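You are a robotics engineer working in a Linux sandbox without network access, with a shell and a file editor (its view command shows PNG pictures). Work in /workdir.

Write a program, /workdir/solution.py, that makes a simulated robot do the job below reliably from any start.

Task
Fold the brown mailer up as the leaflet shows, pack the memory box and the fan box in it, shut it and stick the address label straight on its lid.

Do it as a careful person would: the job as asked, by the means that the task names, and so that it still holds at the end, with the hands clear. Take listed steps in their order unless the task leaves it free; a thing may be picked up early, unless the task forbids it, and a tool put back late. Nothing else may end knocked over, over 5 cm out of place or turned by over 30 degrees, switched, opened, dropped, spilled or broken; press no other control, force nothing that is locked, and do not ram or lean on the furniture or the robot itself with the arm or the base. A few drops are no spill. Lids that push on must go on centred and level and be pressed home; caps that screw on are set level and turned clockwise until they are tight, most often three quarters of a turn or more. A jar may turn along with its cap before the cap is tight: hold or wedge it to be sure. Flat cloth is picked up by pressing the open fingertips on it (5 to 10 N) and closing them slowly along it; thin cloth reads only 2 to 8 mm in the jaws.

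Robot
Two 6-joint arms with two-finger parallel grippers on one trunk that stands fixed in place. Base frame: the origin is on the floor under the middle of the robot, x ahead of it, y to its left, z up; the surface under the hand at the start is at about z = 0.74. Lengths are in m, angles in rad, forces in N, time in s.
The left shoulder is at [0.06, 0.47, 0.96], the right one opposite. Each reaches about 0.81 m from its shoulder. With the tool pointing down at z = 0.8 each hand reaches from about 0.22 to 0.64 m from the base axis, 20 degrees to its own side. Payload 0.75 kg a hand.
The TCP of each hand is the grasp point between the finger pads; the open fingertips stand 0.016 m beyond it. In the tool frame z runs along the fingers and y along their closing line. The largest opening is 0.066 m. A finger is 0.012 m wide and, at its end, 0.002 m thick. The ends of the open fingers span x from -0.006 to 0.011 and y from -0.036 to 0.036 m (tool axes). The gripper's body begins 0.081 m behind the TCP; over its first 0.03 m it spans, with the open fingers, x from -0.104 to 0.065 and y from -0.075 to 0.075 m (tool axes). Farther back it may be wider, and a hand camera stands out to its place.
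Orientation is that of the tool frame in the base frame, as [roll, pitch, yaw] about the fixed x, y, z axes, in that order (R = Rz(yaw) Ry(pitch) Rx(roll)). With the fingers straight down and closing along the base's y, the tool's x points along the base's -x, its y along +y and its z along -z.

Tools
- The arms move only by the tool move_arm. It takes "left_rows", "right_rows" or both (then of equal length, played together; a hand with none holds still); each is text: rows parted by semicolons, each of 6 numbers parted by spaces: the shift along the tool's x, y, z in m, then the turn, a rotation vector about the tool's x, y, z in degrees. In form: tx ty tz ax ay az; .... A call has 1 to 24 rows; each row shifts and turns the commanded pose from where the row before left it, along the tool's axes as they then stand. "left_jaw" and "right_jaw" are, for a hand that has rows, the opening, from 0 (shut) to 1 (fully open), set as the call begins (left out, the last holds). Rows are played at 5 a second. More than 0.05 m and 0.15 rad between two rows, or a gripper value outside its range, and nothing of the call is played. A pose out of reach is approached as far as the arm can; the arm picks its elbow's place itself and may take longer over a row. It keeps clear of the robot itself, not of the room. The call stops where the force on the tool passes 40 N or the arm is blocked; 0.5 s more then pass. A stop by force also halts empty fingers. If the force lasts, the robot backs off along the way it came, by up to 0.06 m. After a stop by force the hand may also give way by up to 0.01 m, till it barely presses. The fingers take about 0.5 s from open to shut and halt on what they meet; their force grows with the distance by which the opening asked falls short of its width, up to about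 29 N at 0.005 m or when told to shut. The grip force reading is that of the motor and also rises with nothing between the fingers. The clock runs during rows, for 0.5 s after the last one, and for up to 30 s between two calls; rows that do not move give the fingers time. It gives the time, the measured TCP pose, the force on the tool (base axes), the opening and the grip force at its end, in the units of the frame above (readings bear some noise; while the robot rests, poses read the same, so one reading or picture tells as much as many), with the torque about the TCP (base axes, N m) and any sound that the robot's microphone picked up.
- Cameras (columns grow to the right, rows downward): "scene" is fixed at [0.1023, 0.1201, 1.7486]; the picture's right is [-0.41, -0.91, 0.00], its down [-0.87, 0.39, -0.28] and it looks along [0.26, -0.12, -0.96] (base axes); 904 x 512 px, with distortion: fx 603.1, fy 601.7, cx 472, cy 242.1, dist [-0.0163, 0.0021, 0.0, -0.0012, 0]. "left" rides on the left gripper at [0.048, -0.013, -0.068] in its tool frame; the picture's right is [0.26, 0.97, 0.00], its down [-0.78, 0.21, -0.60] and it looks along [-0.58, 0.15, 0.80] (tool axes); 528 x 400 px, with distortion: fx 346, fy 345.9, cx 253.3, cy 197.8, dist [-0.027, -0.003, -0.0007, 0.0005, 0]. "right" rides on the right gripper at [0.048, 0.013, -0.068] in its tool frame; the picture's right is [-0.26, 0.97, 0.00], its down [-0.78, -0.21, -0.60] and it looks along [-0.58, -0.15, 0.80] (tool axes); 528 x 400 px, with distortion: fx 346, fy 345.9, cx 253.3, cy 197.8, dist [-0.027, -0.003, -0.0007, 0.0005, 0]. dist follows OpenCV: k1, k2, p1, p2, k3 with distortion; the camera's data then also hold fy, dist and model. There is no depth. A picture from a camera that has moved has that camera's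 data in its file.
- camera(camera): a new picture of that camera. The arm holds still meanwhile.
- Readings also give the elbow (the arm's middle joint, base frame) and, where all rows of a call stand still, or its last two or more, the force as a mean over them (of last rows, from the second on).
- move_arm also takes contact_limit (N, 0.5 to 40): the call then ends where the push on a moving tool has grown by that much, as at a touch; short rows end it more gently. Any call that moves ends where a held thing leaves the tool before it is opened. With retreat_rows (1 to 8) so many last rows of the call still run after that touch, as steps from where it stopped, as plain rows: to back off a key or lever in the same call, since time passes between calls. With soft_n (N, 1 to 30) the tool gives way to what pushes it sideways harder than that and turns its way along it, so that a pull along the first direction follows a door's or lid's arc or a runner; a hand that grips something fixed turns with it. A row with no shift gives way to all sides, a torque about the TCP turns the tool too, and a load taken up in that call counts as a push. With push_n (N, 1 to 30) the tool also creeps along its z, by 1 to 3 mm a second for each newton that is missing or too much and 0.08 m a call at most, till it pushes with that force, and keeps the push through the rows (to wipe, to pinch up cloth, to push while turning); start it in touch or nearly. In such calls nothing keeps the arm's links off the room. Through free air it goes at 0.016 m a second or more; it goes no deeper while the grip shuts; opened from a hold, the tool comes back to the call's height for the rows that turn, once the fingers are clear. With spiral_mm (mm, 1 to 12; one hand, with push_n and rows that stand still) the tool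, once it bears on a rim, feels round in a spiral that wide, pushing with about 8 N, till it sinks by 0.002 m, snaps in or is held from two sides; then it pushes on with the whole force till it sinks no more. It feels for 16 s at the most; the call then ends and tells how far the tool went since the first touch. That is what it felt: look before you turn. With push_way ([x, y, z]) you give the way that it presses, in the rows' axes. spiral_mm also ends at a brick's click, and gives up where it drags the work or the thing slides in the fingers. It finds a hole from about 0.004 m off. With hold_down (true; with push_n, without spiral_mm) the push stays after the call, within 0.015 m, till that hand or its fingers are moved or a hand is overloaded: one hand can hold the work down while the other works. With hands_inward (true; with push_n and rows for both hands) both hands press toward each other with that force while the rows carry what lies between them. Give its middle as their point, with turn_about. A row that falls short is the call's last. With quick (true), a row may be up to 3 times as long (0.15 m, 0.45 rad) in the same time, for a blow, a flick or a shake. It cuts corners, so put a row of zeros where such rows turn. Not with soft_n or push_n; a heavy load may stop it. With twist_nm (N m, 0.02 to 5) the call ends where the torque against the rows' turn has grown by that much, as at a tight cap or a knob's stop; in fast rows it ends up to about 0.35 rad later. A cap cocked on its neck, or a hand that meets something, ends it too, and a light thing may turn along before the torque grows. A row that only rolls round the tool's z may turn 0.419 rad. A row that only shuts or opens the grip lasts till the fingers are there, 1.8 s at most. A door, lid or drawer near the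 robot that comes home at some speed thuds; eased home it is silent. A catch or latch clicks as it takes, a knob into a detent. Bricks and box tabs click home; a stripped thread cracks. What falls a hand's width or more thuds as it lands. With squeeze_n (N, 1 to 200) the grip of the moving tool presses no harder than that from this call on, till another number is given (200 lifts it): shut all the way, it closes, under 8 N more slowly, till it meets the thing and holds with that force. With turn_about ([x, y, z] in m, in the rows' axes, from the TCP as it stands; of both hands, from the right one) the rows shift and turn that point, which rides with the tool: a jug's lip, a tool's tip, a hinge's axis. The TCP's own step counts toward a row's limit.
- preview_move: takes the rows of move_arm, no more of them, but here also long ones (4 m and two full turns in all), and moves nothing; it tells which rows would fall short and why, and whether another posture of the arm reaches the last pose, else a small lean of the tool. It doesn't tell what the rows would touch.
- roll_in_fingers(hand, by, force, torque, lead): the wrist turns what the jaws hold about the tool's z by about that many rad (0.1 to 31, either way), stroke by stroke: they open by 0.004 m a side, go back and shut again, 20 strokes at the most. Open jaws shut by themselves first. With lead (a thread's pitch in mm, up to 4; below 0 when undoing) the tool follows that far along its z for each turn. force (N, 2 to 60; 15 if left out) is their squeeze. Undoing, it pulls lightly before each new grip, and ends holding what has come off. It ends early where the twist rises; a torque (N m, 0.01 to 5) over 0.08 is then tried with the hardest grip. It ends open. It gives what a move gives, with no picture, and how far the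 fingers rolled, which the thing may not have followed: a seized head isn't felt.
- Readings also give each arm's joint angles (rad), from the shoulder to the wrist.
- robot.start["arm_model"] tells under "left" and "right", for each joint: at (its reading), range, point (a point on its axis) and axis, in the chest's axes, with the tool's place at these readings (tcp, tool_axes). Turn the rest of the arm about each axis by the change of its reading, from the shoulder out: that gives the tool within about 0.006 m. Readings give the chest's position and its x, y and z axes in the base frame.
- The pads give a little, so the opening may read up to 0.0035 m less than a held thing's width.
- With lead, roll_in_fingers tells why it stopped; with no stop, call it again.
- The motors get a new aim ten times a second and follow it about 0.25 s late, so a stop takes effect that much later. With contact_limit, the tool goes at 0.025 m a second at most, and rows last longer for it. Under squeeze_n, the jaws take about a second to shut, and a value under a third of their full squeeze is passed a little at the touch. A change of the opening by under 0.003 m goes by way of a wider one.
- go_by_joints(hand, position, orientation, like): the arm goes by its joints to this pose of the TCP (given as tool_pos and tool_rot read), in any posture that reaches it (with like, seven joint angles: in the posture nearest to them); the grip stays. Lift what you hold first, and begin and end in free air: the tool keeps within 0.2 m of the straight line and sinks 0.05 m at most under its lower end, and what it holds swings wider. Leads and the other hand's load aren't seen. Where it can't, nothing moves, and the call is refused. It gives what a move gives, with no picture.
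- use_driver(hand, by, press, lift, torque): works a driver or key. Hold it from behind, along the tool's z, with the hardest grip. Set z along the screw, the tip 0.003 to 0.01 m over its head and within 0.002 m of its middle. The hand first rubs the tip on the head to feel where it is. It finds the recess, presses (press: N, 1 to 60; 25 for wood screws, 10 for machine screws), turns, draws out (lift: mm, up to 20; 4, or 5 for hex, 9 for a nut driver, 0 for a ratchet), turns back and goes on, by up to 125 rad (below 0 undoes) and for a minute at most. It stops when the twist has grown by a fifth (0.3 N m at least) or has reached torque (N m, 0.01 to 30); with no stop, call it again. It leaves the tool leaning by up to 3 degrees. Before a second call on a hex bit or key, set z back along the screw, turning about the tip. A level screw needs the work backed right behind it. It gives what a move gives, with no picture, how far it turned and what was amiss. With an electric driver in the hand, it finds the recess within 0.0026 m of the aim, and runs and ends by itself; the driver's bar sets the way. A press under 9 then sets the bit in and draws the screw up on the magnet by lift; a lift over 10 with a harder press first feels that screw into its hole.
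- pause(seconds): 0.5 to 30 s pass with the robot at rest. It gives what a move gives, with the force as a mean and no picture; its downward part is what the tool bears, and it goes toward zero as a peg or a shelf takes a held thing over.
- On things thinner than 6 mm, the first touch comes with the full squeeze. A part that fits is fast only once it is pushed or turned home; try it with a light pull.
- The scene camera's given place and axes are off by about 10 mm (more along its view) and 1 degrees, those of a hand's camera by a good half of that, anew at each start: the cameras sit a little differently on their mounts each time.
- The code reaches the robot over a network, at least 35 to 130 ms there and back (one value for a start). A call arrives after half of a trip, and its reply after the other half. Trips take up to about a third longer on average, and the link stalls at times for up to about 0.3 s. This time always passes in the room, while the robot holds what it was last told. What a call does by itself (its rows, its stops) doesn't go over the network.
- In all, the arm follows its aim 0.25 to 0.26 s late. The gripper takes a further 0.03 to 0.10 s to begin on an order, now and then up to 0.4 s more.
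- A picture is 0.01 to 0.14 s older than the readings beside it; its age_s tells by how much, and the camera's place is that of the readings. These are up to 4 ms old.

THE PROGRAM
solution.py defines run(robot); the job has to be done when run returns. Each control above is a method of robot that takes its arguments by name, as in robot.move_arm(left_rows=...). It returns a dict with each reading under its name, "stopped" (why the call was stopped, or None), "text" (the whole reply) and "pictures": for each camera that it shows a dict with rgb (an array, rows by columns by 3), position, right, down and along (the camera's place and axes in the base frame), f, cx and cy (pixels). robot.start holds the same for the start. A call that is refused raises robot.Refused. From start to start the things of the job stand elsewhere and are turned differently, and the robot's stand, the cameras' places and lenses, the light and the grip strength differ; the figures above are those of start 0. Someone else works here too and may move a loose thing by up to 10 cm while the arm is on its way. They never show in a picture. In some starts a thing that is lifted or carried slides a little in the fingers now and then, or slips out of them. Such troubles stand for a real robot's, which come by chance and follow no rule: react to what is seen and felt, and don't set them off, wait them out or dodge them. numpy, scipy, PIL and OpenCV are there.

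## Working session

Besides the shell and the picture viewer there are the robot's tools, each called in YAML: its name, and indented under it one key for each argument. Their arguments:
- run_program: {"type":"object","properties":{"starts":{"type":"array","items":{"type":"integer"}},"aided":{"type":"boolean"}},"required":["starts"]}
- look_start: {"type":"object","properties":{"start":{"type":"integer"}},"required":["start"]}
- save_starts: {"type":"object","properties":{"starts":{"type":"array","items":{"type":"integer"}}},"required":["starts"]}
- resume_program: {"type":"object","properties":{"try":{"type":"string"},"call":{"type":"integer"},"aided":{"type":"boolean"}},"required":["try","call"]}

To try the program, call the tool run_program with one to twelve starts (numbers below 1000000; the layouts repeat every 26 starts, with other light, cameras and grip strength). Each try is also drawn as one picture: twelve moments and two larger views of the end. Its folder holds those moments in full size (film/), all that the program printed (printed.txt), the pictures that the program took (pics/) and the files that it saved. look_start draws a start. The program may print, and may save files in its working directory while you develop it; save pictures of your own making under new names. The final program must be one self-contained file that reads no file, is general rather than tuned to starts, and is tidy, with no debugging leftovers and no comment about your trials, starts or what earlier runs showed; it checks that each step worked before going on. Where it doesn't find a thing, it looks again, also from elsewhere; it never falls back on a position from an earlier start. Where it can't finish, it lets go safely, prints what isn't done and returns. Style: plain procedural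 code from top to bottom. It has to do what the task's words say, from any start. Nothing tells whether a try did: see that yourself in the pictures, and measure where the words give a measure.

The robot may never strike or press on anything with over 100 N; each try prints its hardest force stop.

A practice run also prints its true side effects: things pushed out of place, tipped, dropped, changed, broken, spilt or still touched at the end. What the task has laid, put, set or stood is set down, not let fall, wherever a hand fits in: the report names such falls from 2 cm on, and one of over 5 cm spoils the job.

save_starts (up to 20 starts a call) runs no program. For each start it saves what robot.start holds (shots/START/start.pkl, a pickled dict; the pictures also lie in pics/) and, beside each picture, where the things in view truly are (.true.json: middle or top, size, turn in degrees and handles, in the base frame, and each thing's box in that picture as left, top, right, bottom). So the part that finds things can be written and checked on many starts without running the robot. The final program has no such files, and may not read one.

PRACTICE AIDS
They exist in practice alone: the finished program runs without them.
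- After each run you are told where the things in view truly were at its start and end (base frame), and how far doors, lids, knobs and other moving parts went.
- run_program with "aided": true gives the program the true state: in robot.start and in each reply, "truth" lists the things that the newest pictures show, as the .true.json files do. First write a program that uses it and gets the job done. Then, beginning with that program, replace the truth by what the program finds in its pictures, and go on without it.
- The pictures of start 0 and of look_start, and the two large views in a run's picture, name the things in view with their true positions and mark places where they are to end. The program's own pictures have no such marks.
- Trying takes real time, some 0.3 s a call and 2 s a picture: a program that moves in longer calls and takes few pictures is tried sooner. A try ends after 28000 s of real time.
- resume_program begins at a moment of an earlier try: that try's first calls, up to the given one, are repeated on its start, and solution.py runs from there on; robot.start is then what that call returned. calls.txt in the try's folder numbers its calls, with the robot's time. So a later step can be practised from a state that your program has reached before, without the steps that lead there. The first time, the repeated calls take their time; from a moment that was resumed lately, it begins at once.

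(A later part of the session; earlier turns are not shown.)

```bash
cd /workdir; cut -c1-170 runs/054_start26/log.txt | head -110; echo; sed -n 4,22p runs/054_start33/log.txt | cut -c1-170
```

```text
214/211 297/294 303/298 284/281 218/221 349/345 261/256 254/250 245/242 256/254 242/238 339/336 373/394 349/351 373/371 372/372 366/376 301/300 335/334 343/344 340/337   
table 0.76 (490.0,115.0,-1.0)
gauge (4.1,5.2,-0.4) [0.5 0.4 0.2]
[-0.8  0.3  0.2 -1.9 -0.9 -0.3  0.1  0.1  0.1  0.3 -0.9  1.   0.  -0.1  0.3 -0.6 -1. ] [ 0.4  0.3  0.1  0.4  0.2  0.2  0.3  0.1 -0.1 -1.6  0.1  0.8 -0.   0.1  0.1 -0.8 -0
MARK find_mailer 73 clock 147 cpu 7 pics 21
  #82 seen memory box 0.68 (353.0,-79.0,179.0) err (-1.0,0.1,0.4) z8 t0
  #82 seen fan box 0.83 (490.0,-21.0,91.0) err (0.8,-0.6,0.4) z11 t0
  #82 seen feeder 0.86 (359.3,-233.5,-116.0) err (1.3,1.0,-0.6) z75 t0
  #82 seen leaflet 0.56 (548.5,-137.0,-91.5) err (0.4,1.8,-0.1) z133 t0
MARK find_things 83 clock 160 cpu 9 pics 24
  #86 seen fan box 0.89 (490.0,-22.0,90.5) err (-0.2,-0.6,-0.1) z11 t0
  #89 seen fan box 0.51 off(-3.0,1.0,0.0) err (-3.2,0.4,-0.1) z11 t0
  #91 took fan box r(258,114,5)e(-3,0,-1)F(5,-7,3)w50.4
  #95 seen fan box 0.34 off(-3.0,0.0,-0.0) err (-1.3,-1.2,0.1) z33 t0
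  #99 set fan box r(297,99,9)e(1,2,1)F(7,-9,7)w50.4
MARK make_room 103 clock 190 cpu 11 pics 27
#116 look 0.94 0.4s moved (-4.1,7.6,0.7) err (0.5,0.2,-0.1) tilt 0 f=0/0 
  #124 slid tips z 0.2 4.6 l(-34,-96,2)e(4,-19,-1)F(-3,-23,23)w65.9
  #126 pressed tips z 0.1 2.9 l(-33,-88,2)e(2,1,0)F(3,-5,31)w66.0
  #127 pinched tips z 0.2 2.8 l(-33,-89,2)e(2,1,0)F(1,-10,29)w65.2
  #128 raised l(-34,-72,31)e(1,3,1)F(-2,-8,23)w61.6
#137 look 0.92 0.3s moved (-0.1,7.2,0.1) err (0.2,0.4,0.0) tilt 0 f=27/26 
  #140 caught l(-34,-77,44)e(1,-1,-0)F(-1,-2,-3)w2.4
  #143 crease l(-33,-17,30)e(2,-2,6)F(-2,-13,13)w4.2
#153 look 0.71 0.4s moved (-2.0,0.7,0.7) err (-0.2,-0.2,0.1) tilt 0 f=187/86 lfe=-0/-7 rfe=-0/-7 BAD
MARK fold_front 154 clock 293 cpu 15 pics 33
  #162 slid tips z 6.8 -0.4 l(-197,0,3)e(2,1,0)F(1,6,-3)w65.7
  #164 pressed tips z 2.5 -0.6 l(-194,0,1)e(5,0,-0)F(-8,-0,25)w66.1
  #165 pinched tips z 2.4 -0.6 l(-194,0,1)e(5,0,-0)F(-8,-0,25)w65.3
  #166 raised l(-179,-0,29)e(6,-0,-0)F(-0,-3,20)w63.2
#175 look 0.90 0.4s moved (9.0,7.5,2.1) err (-0.1,0.6,0.1) tilt 0 b=0/-0 li=24/26 
  #178 caught l(-194,-14,39)e(-3,1,-0)F(-2,3,-6)w1.8
  #180 pitched l(-191,74,83)e(-0,-1,0)F(2,-10,3)w2.4
  #185 held r(203,-9,3)e(-0,-4,-3)F(-11,6,14)w65.5
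#193 look 0.83 0.5s moved (-3.6,8.3,2.9) err (0.3,0.4,0.3) tilt 0 b=31/30 li=28/27 
  #197 back l(-55,13,43)e(-5,4,7)F(-6,-4,24)w0.1 r(207,-28,3)e(1,-4,-3)F(-2,0,20)w65.7
#208 look 0.82 0.5s moved (1.0,0.4,-0.3) err (-0.7,1.0,0.0) tilt 0 b=89/90 l=3/2 lbe=2/-19 li=27 lw=3/2 rbe=-1/-19 BAD
MARK fold_back 209 clock 416 cpu 17 pics 39
  #212 left back ear l(-60,31,19)e(-4,2,0)F(-2,4,-3)w0.0
#223 look 0.71 0.3s moved (-0.2,3.2,-0.5) err (-0.3,2.2,-0.5) tilt 0 f=91/80 b=83/78 l=-5/1 lfe=-2/-7 lbe=87/84 lw=-3/0 rw=-5/1 
#239 look 0.89 0.3s moved (-0.9,0.3,1.1) err (-0.1,0.1,0.4) tilt 0 b=77/77 l=1/0 lfe=-9/-7 rw=1/1 
  #242 held r(206,-9,4)e(3,-4,-2)F(-1,-1,18)w65.8
  #245 left front ear l(-59,-28,17)e(-3,2,-2)F(3,-5,3)w0.2
#255 look 0.88 0.4s moved (2.3,0.0,-0.1) err (0.0,0.2,0.3) tilt 0 f=83/80 lfe=91/82 
MARK fold_left_ears 256 clock 541 cpu 20 pics 45
  #267 caught l(-192,-12,39)e(-1,3,0)F(-5,5,-4)w2.0
  #269 swung l(-67,-15,109)e(-3,0,1)F(-3,-6,3)w1.8
#279 look 0.88 0.4s moved (-0.9,-0.9,0.5) err (-1.7,1.2,-0.2) tilt 0 lfe=91/82 lo=46 li=34 
  #282 top l(-96,3,66)e(-0,3,4)F(2,-0,9)w38.3
  #283 forked l(-74,1,22)e(3,1,1)F(1,1,5)w38.3
  #285 pinched l(-88,1,22)e(2,1,-1)F(3,-4,1)w8.2
  #287 drawn l(-89,-0,14)e(1,-0,-0)F(1,3,14)w8.6
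#295 look 0.79 0.5s moved (-1.5,-9.1,2.0) err (-1.7,0.6,-0.2) tilt 0 lo=49 li=10/73 BAD
  #299 top l(-94,3,74)e(2,3,12)F(5,-11,28)w38.8
  !! 300 {'stopped': 'stopped in row 7 (left hand): the force on the tool passed its limit at 49 N (the readings are from after the '}
>> Trying again: stopped in row 7 (left hand): the force on the tool passed its limit at 49 N (the readings are from after the stop); the commanded pose is now the measur
#309 look 0.90 0.5s moved (-0.3,9.3,-2.1) err (-1.3,1.3,-0.1) tilt 0 lo=52 li=13/64 BAD
  #310 held r(207,-8,4)e(2,0,-0)F(-9,-1,12)w65.5
  #315 top l(-92,3,74)e(4,3,12)F(4,-12,28)w38.1
  !! 316 {'stopped': 'stopped in row 7 (left hand): the force on the tool passed its limit at 46 N (the readings are from after the '}
>> Trying again: stopped in row 7 (left hand): the force on the tool passed its limit at 46 N (the readings are from after the stop); the commanded pose is now the measur
#325 look 0.87 0.5s moved (3.2,13.0,-3.2) err (-1.2,0.9,-0.2) tilt 0 lfe=91/85 lo=52 li=15/58 rfe=3/-7 BAD
  #326 held r(208,-7,3)e(2,0,-0)F(-2,-0,12)w65.5
  !! 328 {'stopped': 'stopped in row 14 (left hand): the force on the tool passed its limit at 40 N (the readings are from after the'}
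>> Trying again: stopped in row 14 (left hand): the force on the tool passed its limit at 40 N (the readings are from after the stop); the commanded pose is now the measu
#337 look 0.71 0.3s moved (0.8,8.5,-1.8) err (-3.0,0.7,0.2) tilt 0 lo=48 li=22/54 BAD
  #338 held r(207,-6,4)e(1,0,-0)F(-5,-1,12)w65.6
  !! 341 {'stopped': 'stopped in row 14 (left hand): the force on the tool passed its limit at 40 N (the readings are from after the'}
>> Trying again: stopped in row 14 (left hand): the force on the tool passed its limit at 40 N (the readings are from after the stop); the commanded pose is now the measu
#350 look 0.89 0.5s moved (2.2,7.4,-1.2) err (-1.1,0.9,-0.2) tilt 0 lo=47 li=11/54 BAD
  #351 held r(207,-8,4)e(1,1,-0)F(-4,-1,12)w65.6
  #356 top l(-94,2,74)e(2,2,12)F(3,-9,23)w38.5
  !! 357 {'stopped': 'stopped in row 10 (left hand): the force on the tool passed its limit at 41 N (the readings are from after the'}
>> Trying again: stopped in row 10 (left hand): the force on the tool passed its limit at 41 N (the readings are from after the stop); the commanded pose is now the measu
#366 look 0.90 0.5s moved (2.7,12.4,-3.0) err (-1.0,0.8,0.0) tilt 0 lo=51 li=11/58 BAD
  #367 held r(207,-6,3)e(1,1,-1)F(-10,-3,10)w65.6
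  #372 top l(-95,3,74)e(1,3,12)F(3,-6,20)w38.2
  !! 373 {'stopped': 'stopped in row 10 (left hand): the force on the tool passed its limit at 46 N (the readings are from after the'}
>> Trying again: stopped in row 10 (left hand): the force on the tool passed its limit at 46 N (the readings are from after the stop); the commanded pose is now the measu
#382 look 0.85 0.5s moved (2.6,9.7,-2.0) err (-0.7,0.2,0.0) tilt 0 lo=51 lt=85 li=18/58 BAD
  #383 held r(207,-6,3)e(1,1,-0)F(-8,-3,11)w65.5
  #387 top l(-93,2,74)e(3,2,12)F(3,-7,23)w39.3
  !! 388 {'stopped': 'stopped in row 11 (left hand): the force on the tool passed its limit at 43 N (the readings are from after the'}
>> Trying again: stopped in row 11 (left hand): the force on the tool passed its limit at 43 N (the readings are from after the stop); the commanded pose is now the measu
#397 look 0.87 0.4s moved (2.1,12.5,-2.8) err (-0.5,0.7,0.2) tilt 0 lo=52 li=10/58 BAD
         ~~~~^^
  File "solution.py", line 1614, in fold_left_side
    with attempt('left outer', 'left inner'):
         ~~~~~~~^^^^^^^^^^^^^^^^^^^^^^^^^^^^
    return next(self.gen)
  File "solution.py", line 920, in attempt
    raise Failed('it did not work in several tries')
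<run_path>.Failed: it did not work in several tries


[-1.6 -1.1 -0.8  0.3  0.1 -0.1 -0.2 -0.  -0.3  0.7 -0.3  1.   0.   0.2 -0.3  0.2  1. ] [ 0.1 -1.3 -2.6 -0.5 -0.9 -0.2  0.2  0.1 -0.2 -0.7 -0.1 -1.2 -0.  -0.2 -0.4  0.1 -0
MARK find_mailer 78 clock 154 cpu 8 pics 21
  #87 seen memory box 0.58 (393.6,109.6,-60.5) err (2.1,-1.0,-0.4) z8 t0
  #87 seen fan box 0.68 (357.1,-70.9,173.0) err (1.9,1.1,-0.9) z11 t0
  #87 seen feeder 0.89 (418.1,-209.0,-98.0) err (2.2,-1.6,0.1) z75 t0
  #87 seen leaflet 0.54 (591.9,-83.0,-93.0) err (0.7,0.7,0.1) z133 t0
MARK find_things 88 clock 166 cpu 10 pics 24
  #92 seen memory box 0.80 (393.9,113.2,-60.0) err (-0.8,1.0,0.1) z8 t0
  #95 seen memory box 0.27 off(0.0,0.0,0.0) err (-0.8,1.0,0.1) z8 t0
>> Trying again: the memory box is not where it was
  #103 seen memory box 0.89 (393.0,112.7,-60.5) err (-0.8,0.0,-0.4) z8 t0
  #106 seen memory box 0.28 off(-1.0,1.0,0.0) err (-1.8,1.0,-0.4) z8 t0
>> Trying again: the memory box is not where it was
  #114 seen memory box 0.90 (393.0,112.7,-60.0) err (-0.8,0.0,0.1) z8 t0
  #117 seen memory box 0.28 off(-0.0,1.0,0.0) err (-0.8,1.0,0.1) z8 t0
>> Trying again: the memory box is not where it was
  #125 seen memory box 0.88 (393.0,112.7,-60.5) err (-0.8,0.0,-0.4) z8 t0
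  #128 seen memory box 0.27 off(-5.0,1.0,0.0) err (-5.8,1.1,-0.4) z8 t0
>> Trying again: the memory box is not where it was
```

```bash
cd /workdir; ls dev; wc -l dev/*.py
```

```text
b
cal.pkl
calfit.py
calfit2.py
calfit3.py
caltest.py
calvals.py
core.py
data.py
dbg.py
ed.py
flatfit.py
geo.py
kin.py
layouts.py
leaflets.json
m
mock.py
mont.py
old
opt.py
part_1model.py
part_2travel.py
part_3see.py
part_4find.py
part_5boxes.py
part_6erect.py
part_7shut.py
part_8label.py
part_9run.py
r
tables.json
top.py
    29 dev/calfit.py
    38 dev/calfit2.py
    50 dev/calfit3.py
    16 dev/caltest.py
     1 dev/calvals.py
   384 dev/core.py
    24 dev/data.py
    98 dev/dbg.py
     4 dev/ed.py
    57 dev/flatfit.py
    21 dev/geo.py
    18 dev/kin.py
    25 dev/layouts.py
    83 dev/mock.py
    12 dev/mont.py
    52 dev/opt.py
    69 dev/part_1model.py
   166 dev/part_2travel.py
   310 dev/part_3see.py
   157 dev/part_4find.py
    98 dev/part_5boxes.py
   473 dev/part_6erect.py
   160 dev/part_7shut.py
   113 dev/part_8label.py
    35 dev/part_9run.py
    11 dev/top.py
  2504 total
```

```bash
cd /workdir/dev; cat core.py part_1model.py
```

```text
"""Folds the mailer, packs the two boxes, shuts it and sticks the label on.

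Lengths are in mm. The world frame is the robot's base frame with z = 0 on the table.
The mailer's frame lies under the middle of its floor: x to the right, y to the lid, z up.
A pose is a 4 x 4 matrix; that of a hand has its origin between the two fingertips.
"""
import re
from contextlib import contextmanager, suppress
from functools import lru_cache
from itertools import islice, permutations, product

import cv2
import numpy as np
from scipy.ndimage import map_coordinates
from scipy.optimize import least_squares
from scipy.spatial import ConvexHull, cKDTree
from scipy.spatial.transform import Rotation

L, R = 'left', 'right'
OTHER = {L: R, R: L}
UP = np.array([0., 0., 1.])


class Failed(Exception):
    """A step of the job that could not be done."""


# ---------------------------------------------------------------- geometry

def unit(v):
    return np.asarray(v, float) / np.linalg.norm(v)


def make(p=(0, 0, 0), rot=None):
    T = np.eye(4)
    T[:3, 3] = p
    if rot is not None:
        T[:3, :3] = rot
    return T


def shift(x, y, z):
    return make((x, y, z))


def spin(vector):
    return cv2.Rodrigues(np.asarray(vector, float))[0]


def spin_of(T):
    return Rotation.from_matrix(T[:3, :3]).as_rotvec()


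def turn(axis, degrees, about=(0, 0, 0)):
    rot = spin(unit(axis) * np.radians(degrees))
    return make(about - rot @ np.asarray(about, float), rot)


def inv(T):
    return make(-T[:3, :3].T @ T[:3, 3], T[:3, :3].T)


def apply(T, points):
    return np.asarray(points, float) @ T[:3, :3].T + T[:3, 3]


def sin(degrees):
    return np.sin(np.radians(degrees))


def cos(degrees):
    return np.cos(np.radians(degrees))


def heading(v):
    return np.degrees(np.arctan2(v[1], v[0]))


def tool(p, roll, tilt=0, toward=0):
    """Fingertips at p with the camera's side facing roll, then tilted to point toward a heading."""
    T = turn((sin(toward), -cos(toward), 0), tilt) @ turn(UP, roll) @ turn((1, 0, 0), 180)
    return make(p, T[:3, :3])


def spot(x, y, yaw):
    return shift(x, y, 0) @ turn(UP, yaw)


def level(T):
    return spot(*T[:2, 3], heading(T[:, 0]))


def above(T, height):
    return shift(0, 0, height) @ T


def behind(T, distance):
    return T @ shift(0, 0, -distance)


def oblong(left, right, near, far):
    return [(left, near), (right, near), (right, far), (left, far)]


def solid(outline, *heights):
    return np.array([(u, v, z) for z in heights for u, v in outline], float)


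def apart(A, B):
    return np.linalg.norm((B - A)[:3, 3])


def askew(A, B):
    return np.degrees(np.linalg.norm(spin_of(inv(A) @ B)))


def through(stops, step, angle):
    """The poses that lead from the first stop through the others, in steps of at most so many mm and degrees."""
    poses = []
    for A, B in zip(stops, stops[1:]):
        n = int(max(1, np.ceil(apart(A, B) / step), np.ceil(askew(A, B) / angle)))
        way, rv = (B - A)[:3, 3] / n, spin_of(inv(A) @ B) / n
        poses += [make(A[:3, 3] + way * i, A[:3, :3] @ spin(rv * i)) for i in range(1, n + 1)]
    return poses


# ---------------------------------------------------------------- the arms

TABLE = 740.
SIDE = {L: -1, R: 1}
SHOULDER = {L: np.array([60., 470., 220.]), R: np.array([60., -470., 220.])}
UPPER_ARM, FOREARM, HAND, BEND = np.hypot(300, 59.55), 300., 199.8, np.arctan2(59.55, 300)
TIP = shift(3.6, 0, 17)
LOW = np.array([-3.02, -1.78, 0.3, -3.02, -1.8, -3.02])
HIGH = np.array([3.02, 1.205, 3.07, 3.02, 2.17, 3.02])
STIFFNESS = np.array([54., 300., 250., 20., 50., 10.])

now = {}
arm = {L: {}, R: {}}


def about_y(a):
    c, s = np.cos(a), np.sin(a)
    return np.array([[c, 0, s], [0, 1, 0], [-s, 0, c]])


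def about_z(a):
    c, s = np.cos(a), np.sin(a)
    return np.array([[c, -s, 0], [s, c, 0], [0, 0, 1]])


def forward(hand, q):
    """The TCP's pose as the robot reckons it from its joints."""
    s = SIDE[hand]
    waist = about_z(s * q[0])
    fore = waist @ about_y(q[1] + q[2])
    rot = fore @ about_z(s * q[3]) @ about_y(q[4]) @ about_z(s * q[5])
    elbow = SHOULDER[hand] + UPPER_ARM * (waist @ about_y(q[1] + BEND))[:, 2]
    return make(elbow + FOREARM * fore[:, 2] + HAND * rot[:, 2], rot)


def backward(hand, T, near):
    """The joints for a TCP pose that lie nearest to the given ones; too far a pose breaks the elbow's limit."""
    s = SIDE[hand]
    w = T[:3, 3] - HAND * T[:3, 2] - SHOULDER[hand]
    d = min(np.linalg.norm(w), UPPER_ARM + FOREARM - 1e-6)
    q0 = s * np.arctan2(w[1], w[0])
    q1 = (np.arctan2(np.hypot(w[0], w[1]), w[2]) - BEND
          - np.arccos((UPPER_ARM ** 2 + d * d - FOREARM ** 2) / (2 * UPPER_ARM * d)))
    q2 = np.pi + BEND - np.arccos((UPPER_ARM ** 2 + FOREARM ** 2 - d * d) / (2 * UPPER_ARM * FOREARM))
    M = (about_z(s * q0) @ about_y(q1 + q2)).T @ T[:3, :3]
    pitch = np.arccos(np.clip(M[2, 2], -1, 1))
    changes = [np.array([q0, q1, q2, s * np.arctan2(f * M[1, 2], f * M[0, 2]), f * pitch,
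                         s * np.arctan2(f * M[2, 1], -f * M[2, 0])]) - near for f in (1, -1)]
    return near + min(((c + np.pi) % (2 * np.pi) - np.pi for c in changes), key=lambda c: c @ c)


def base_error(hand, errors):
    return make(SHOULDER[hand] + errors[12:15], spin([errors[15], errors[16], 0])) @ make(-SHOULDER[hand])


def true_pose(hand, q, errors=None):
    """Where the fingertips really are; errors: camera mount (6), joint offsets (6), arm base (5)."""
    errors = arm[hand]['errors'] if errors is None else errors
    return base_error(hand, errors) @ forward(hand, q + errors[6:12]) @ TIP


def joints_for(hand, T, near=None):
    errors = arm[hand]['errors']
    near = arm[hand]['q'] if near is None else near
    return backward(hand, inv(base_error(hand, errors)) @ T @ inv(TIP), near + errors[6:12]) - errors[6:12]


def mount(hand, errors=None):
    """The camera's pose in the fingertips' frame."""
    errors = arm[hand]['errors'] if errors is None else errors
    stated = arm[hand]['mount']
    return inv(TIP) @ make(stated[:3, 3] + errors[:3], spin(errors[3:6]) @ stated[:3, :3])


def follow(hand, path, near=None):
    joints = []
    for T in path:
        near = joints_for(hand, T, near)
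        joints.append(near)
    return np.array(joints)


def allowed(q):
    return bool(np.all((q > LOW) & (q < HIGH)))


def read_pose(hand):
    reply = now['reply']
    return make(np.array(reply[hand + '_tool_pos']) * 1000 - TABLE * UP,
                Rotation.from_euler('xyz', reply[hand + '_tool_rot']).as_matrix())


def stated_pose(picture):
    axes = Rotation.from_matrix(np.column_stack([picture[key] for key in ('right', 'down', 'along')]))
    return make(np.array(picture['position']) * 1000 - TABLE * UP, axes.as_matrix())


def read_joints(hand):
    return backward(hand, read_pose(hand), np.delete(now['reply'][hand + '_joint angles'], 2))


def where(hand):
    return true_pose(hand, read_joints(hand))


def aim(hand):
    return true_pose(hand, arm[hand]['q'])


def width(hand):
    return now['reply'][hand + '_width'] * 1000


def force(hand):
    return np.array(now['reply'][hand + '_ft_force'])


def lag(q, way):
    """How far the joints stay behind their command, from friction and from the arm's weight."""
    s, c = np.sin([q[1] + q[2], q[3], q[4]]), np.cos([q[1] + q[2], q[3], q[4]])
    elbow = 3.09 * s[0] + 0.54 * (s[0] * c[2] + c[0] * c[1] * s[2])
    shoulder = 5.82 * np.sin(q[1] + BEND) + elbow
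    stick = np.array([4.6, 2.6 + 1.65 * abs(shoulder), 3 * elbow, 3.5, 3, 6.7])
    sag = np.array([0, 2.4 * shoulder + 2, 4.3 * elbow, -8.6 * s.prod(), -2, 0])
    return (stick * way - sag) / 1000


def give(hand, q, push):
    """How far the joints yield when the fingertips push with this force."""
    tips = np.array([(forward(hand, q + dq) @ TIP)[:3, 3] for dq in np.r_[np.eye(6), np.zeros((1, 6))] * 1e-3])
    return (tips[:6] - tips[6]) @ push / STIFFNESS


def take_over(hand):
    arm[hand].update(command=read_joints(hand), q=read_joints(hand), way=np.zeros(6), press=0 * UP, exact=False)


def begin(robot):
    now.update(robot=robot, reply=robot.start)
    for hand in arm:
        arm[hand].update(errors=np.zeros(17), load=np.zeros((0, 3)),
                         mount=inv(read_pose(hand)) @ stated_pose(robot.start['pictures'][hand]))
        take_over(hand)


def commands_for(hand, joints, press):
    a = arm[hand]
    commands = [a['command']]
    for q, push in zip(joints, np.linspace(a['press'], press, len(joints) + 1)[1:]):
        change = q - a['q'] + give(hand, q, push - a['press'])
        a.update(way=np.clip(a['way'] + 300 * change, -1, 1), q=q, press=push)
        commands.append(np.clip(q + lag(q, a['way']) + give(hand, q, push), LOW - 0.015, HIGH + 0.015))
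    a['command'] = commands[-1]
    return commands


def rows_through(hand, commands):
    poses = [forward(hand, q) for q in commands]
    steps = [inv(A) @ B for A, B in zip(poses, poses[1:])]
    return [np.r_[step[:3, 3] / 1000, np.degrees(spin_of(step))] for step in steps]


def rows_needed(hand, first, last):
    count = int(np.abs(last - first).max() / 0.2) + 1
    while any(np.linalg.norm(row[:3]) > 0.042 or np.linalg.norm(row[3:]) > 8.2
              for row in rows_through(hand, np.linspace(first, last, count + 1))):
        count += 1
    return count


def send(commands, jaws, options):
    """Plays joint commands as rows. A stop makes both arms forget their command, and with it their push."""
    steps = {hand: [path[0]] for hand, path in commands.items()}
    for i in range(min(map(len, commands.values())) - 1):
        count = max(rows_needed(hand, *path[i:i + 2]) for hand, path in commands.items())
        for hand, path in commands.items():
            steps[hand] += list(np.linspace(*path[i:i + 2], count + 1)[1:])
    total = min(map(len, steps.values()))
    for first in range(0, total - 1, 24):
        call = {hand + '_jaw': float(np.clip(gap / 66, 0, 1)) for hand, gap in jaws.items() if not first}
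        for hand in steps:
            rows = rows_through(hand, steps[hand][first:first + 25])
            call[hand + '_rows'] = ';'.join(' '.join('%.6f' % v for v in row) for row in rows)
        reply = now['reply'] = now['robot'].move_arm(**call, **options)
        trouble = reply['stopped'] or next((key for key in reply if 'out of reach' in key), None)
        if trouble and 'held thing' in trouble:
            row = re.search(r'row (\d+)', trouble)
            done = min(first + (int(row[1]) if row else 24), total - 1)
            return send({hand: [read_joints(hand), *steps.get(hand, [arm[hand]['command']] * total)[done:]]
                         for hand in arm}, {}, {})
        if trouble:
            for hand in arm:
                take_over(hand)
            raise Failed(trouble)
    for hand in commands:
        a = arm[hand]
        if abs(read_joints(hand)[3] - a['q'][3]) > np.pi / 2:
            a.update({key: backward(hand, forward(hand, a[key]), read_joints(hand)) for key in ('q', 'command')})


def play(joints, jaws=None, presses=None, **options):
    """Takes the arms through equally long lists of joint angles."""
    for hand, path in joints.items():
        if not allowed(path):
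            raise Failed('the %s arm does not reach' % hand)
    send({hand: commands_for(hand, path, (presses or {}).get(hand, arm[hand]['press']))
          for hand, path in joints.items()}, jaws or {}, options)


def move(hand, *poses, step=35, angle=6.3, jaw=None, press=None, **options):
    play({hand: follow(hand, through([aim(hand), *poses], step, angle))}, None if jaw is None else {hand: jaw},
         None if press is None else {hand: press}, **options)


def grip(hand, gap, **options):
    move(hand, aim(hand), aim(hand), jaw=gap, **options)
    return width(hand)


def bear(hand, newtons):
    move(hand, aim(hand), aim(hand), aim(hand), press=-newtons * UP)


def settle(hand, T, within=1, axes=(1, 1, 1)):
    """Goes to a pose and aims past it by as much as the fingertips fall short."""
    move(hand, T, step=8)
    for _ in range(3):
        short = (T - where(hand))[:3, 3] * axes
        if np.linalg.norm(short) > within:
            move(hand, make(np.clip(0.8 * short, -4, 4)) @ aim(hand))


def wait(seconds):
    now['reply'] = now['robot'].pause(seconds=seconds)


def slack(joints):
    """Degrees by which the joints stay off their stops, the wrist off straight and the elbow off stretched."""
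    return np.degrees(min((joints - LOW).min(), (HIGH - joints).min(), np.abs(joints[:, 4]).min() + 0.02,
                          joints[:, 2].min() - 0.85))


def posture(hand, *poses):
    """The joints at the first pose with the wrist on the side that suits all the poses better."""
    q = joints_for(hand, poses[0])
    both = [joints_for(hand, poses[0], (near + np.pi) % (2 * np.pi) - np.pi)
            for near in (q, q * [1, 1, 1, 1, -1, 1] + [0, 0, 0, np.pi, 0, np.pi])]
    return max(both, key=lambda q: min((HIGH - np.abs(follow(hand, poses, q)))[:, 3:].min(), 0.3) - 0.05 * abs(q[3]))


def reset(hand):
    """Gives the arm its pose outright, after which the commanded pose is known exactly."""
    q = arm[hand]['q'] + lag(arm[hand]['q'], 0)
    T = forward(hand, q)
    now['reply'] = now['robot'].go_by_joints(
        hand=hand, position=list((T[:3, 3] + TABLE * UP) / 1000), like=list(np.insert(q, 2, 0)),
        orientation=list(Rotation.from_matrix(T[:3, :3]).as_euler('xyz')))
    arm[hand].update(command=q, way=np.zeros(6), exact=True)


# ---------------------------------------------------------------- the mailer

def both_halves(half):
    return half + [(-u, v) for u, v in half[::-1]]


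# Each panel: the panel it hangs on, a point of its crease, the way it leads out, its outline on the flat blank.
PANELS = {
    'floor': (None, (0, 0), 0, both_halves([(93.3, -56.5), (93.3, 56.5)])),
    'front': ('floor', (0, -56.5), -90,
              both_halves([(3, -114.3), (8.3, -117.8), (10.8, -124.5), (90, -124.5), (90, -56.5)])),
    'back': ('floor', (0, 56.5), 90, both_halves([(90, 56.5), (90, 124.7)])),
    'lid': ('back', (0, 124.7), 90, both_halves([(82, 124.7), (82, 234)])),
    'tuck': ('lid', (0, 234), 90,
             both_halves([(77.2, 234), (77.2, 277), (75.7, 284), (71.5, 290.5), (65, 294.8), (58, 296.3)]))}
for side, sign in SIDE.items():
    ear = [(90, 59.5), (139.5, 59.5), (142.5, 62.5), (142.5, 106.4), (118, 120.6), (90, 122.5)]
    for name, parent, outline in (
            ('front ear', 'front', [(u, -v) for u, v in ear[::-1]]),
            ('back ear', 'back', ear),
            ('outer', 'floor', [(93.3, -58), (161.3, -58), (161.3, 58), (93.3, 58)]),
            ('top', side + ' outer', [(161.3, -54), (168.1, -53.7), (168.1, 53.7), (161.3, 54)]),
            ('inner', side + ' top', [(168.1, -53.7), (234, -50.8), (234, 50.8), (168.1, 53.7)]),
            ('wing', 'lid', [(82, 127), (92, 128.6), (102, 133), (112.1, 140.4), (122.1, 150.4), (133.5, 164),
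                             (141.5, 175), (141.5, 207.3), (82, 228.4)])):
        PANELS[side + ' ' + name] = (parent, (sign * outline[0][0], 0), 90 - 90 * sign,
                                     [(sign * u, v) for u, v in outline[::sign]])
SLABS = {name: solid(outline, 0, 3) for name, (*_, outline) in PANELS.items()}
FLAT = dict.fromkeys(PANELS, 0.)


@lru_cache(maxsize=999)
def crease(name, angle):
    _, point, out, _ = PANELS[name]
    return turn((sin(out), -cos(out), 0), angle, (*point, 1.5))


def panel(angles, name):
    """Takes points of the flat blank to where they lie in the mailer's frame with the creases at these angles."""
    parent = PANELS[name][0]
    return np.eye(4) if parent is None else panel(angles, parent) @ crease(name, angles[name])


def bite(u, v, toward, hand_up):
    """A hand that holds the flat blank at (u, v) between its pads, pointing toward a heading; hand_up is 1 or -1."""
    z, y = np.array([cos(toward), sin(toward), 0]), hand_up * UP
    return make((u, v, 1.5), np.column_stack([np.cross(y, z), y, z]))


def folding(name, hold, first, *later):
    """The poses of a hand that holds a panel while the creases go through these angles."""
    poses = [panel(first, name) @ hold]
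    for change in later:
        n = int(sum(abs(angle - first[key]) for key, angle in change.items()) / 5.5) + 1
        for i in range(1, n + 1):
            angles = {**first, **{key: first[key] + (angle - first[key]) * i / n for key, angle in change.items()}}
            poses.append(panel(angles, name) @ hold)
        first = angles
    return poses


mailer = {'pose': np.eye(4)}
creases = dict(FLAT)


def placed(name):
    return mailer['pose'] @ panel(creases, name)
```

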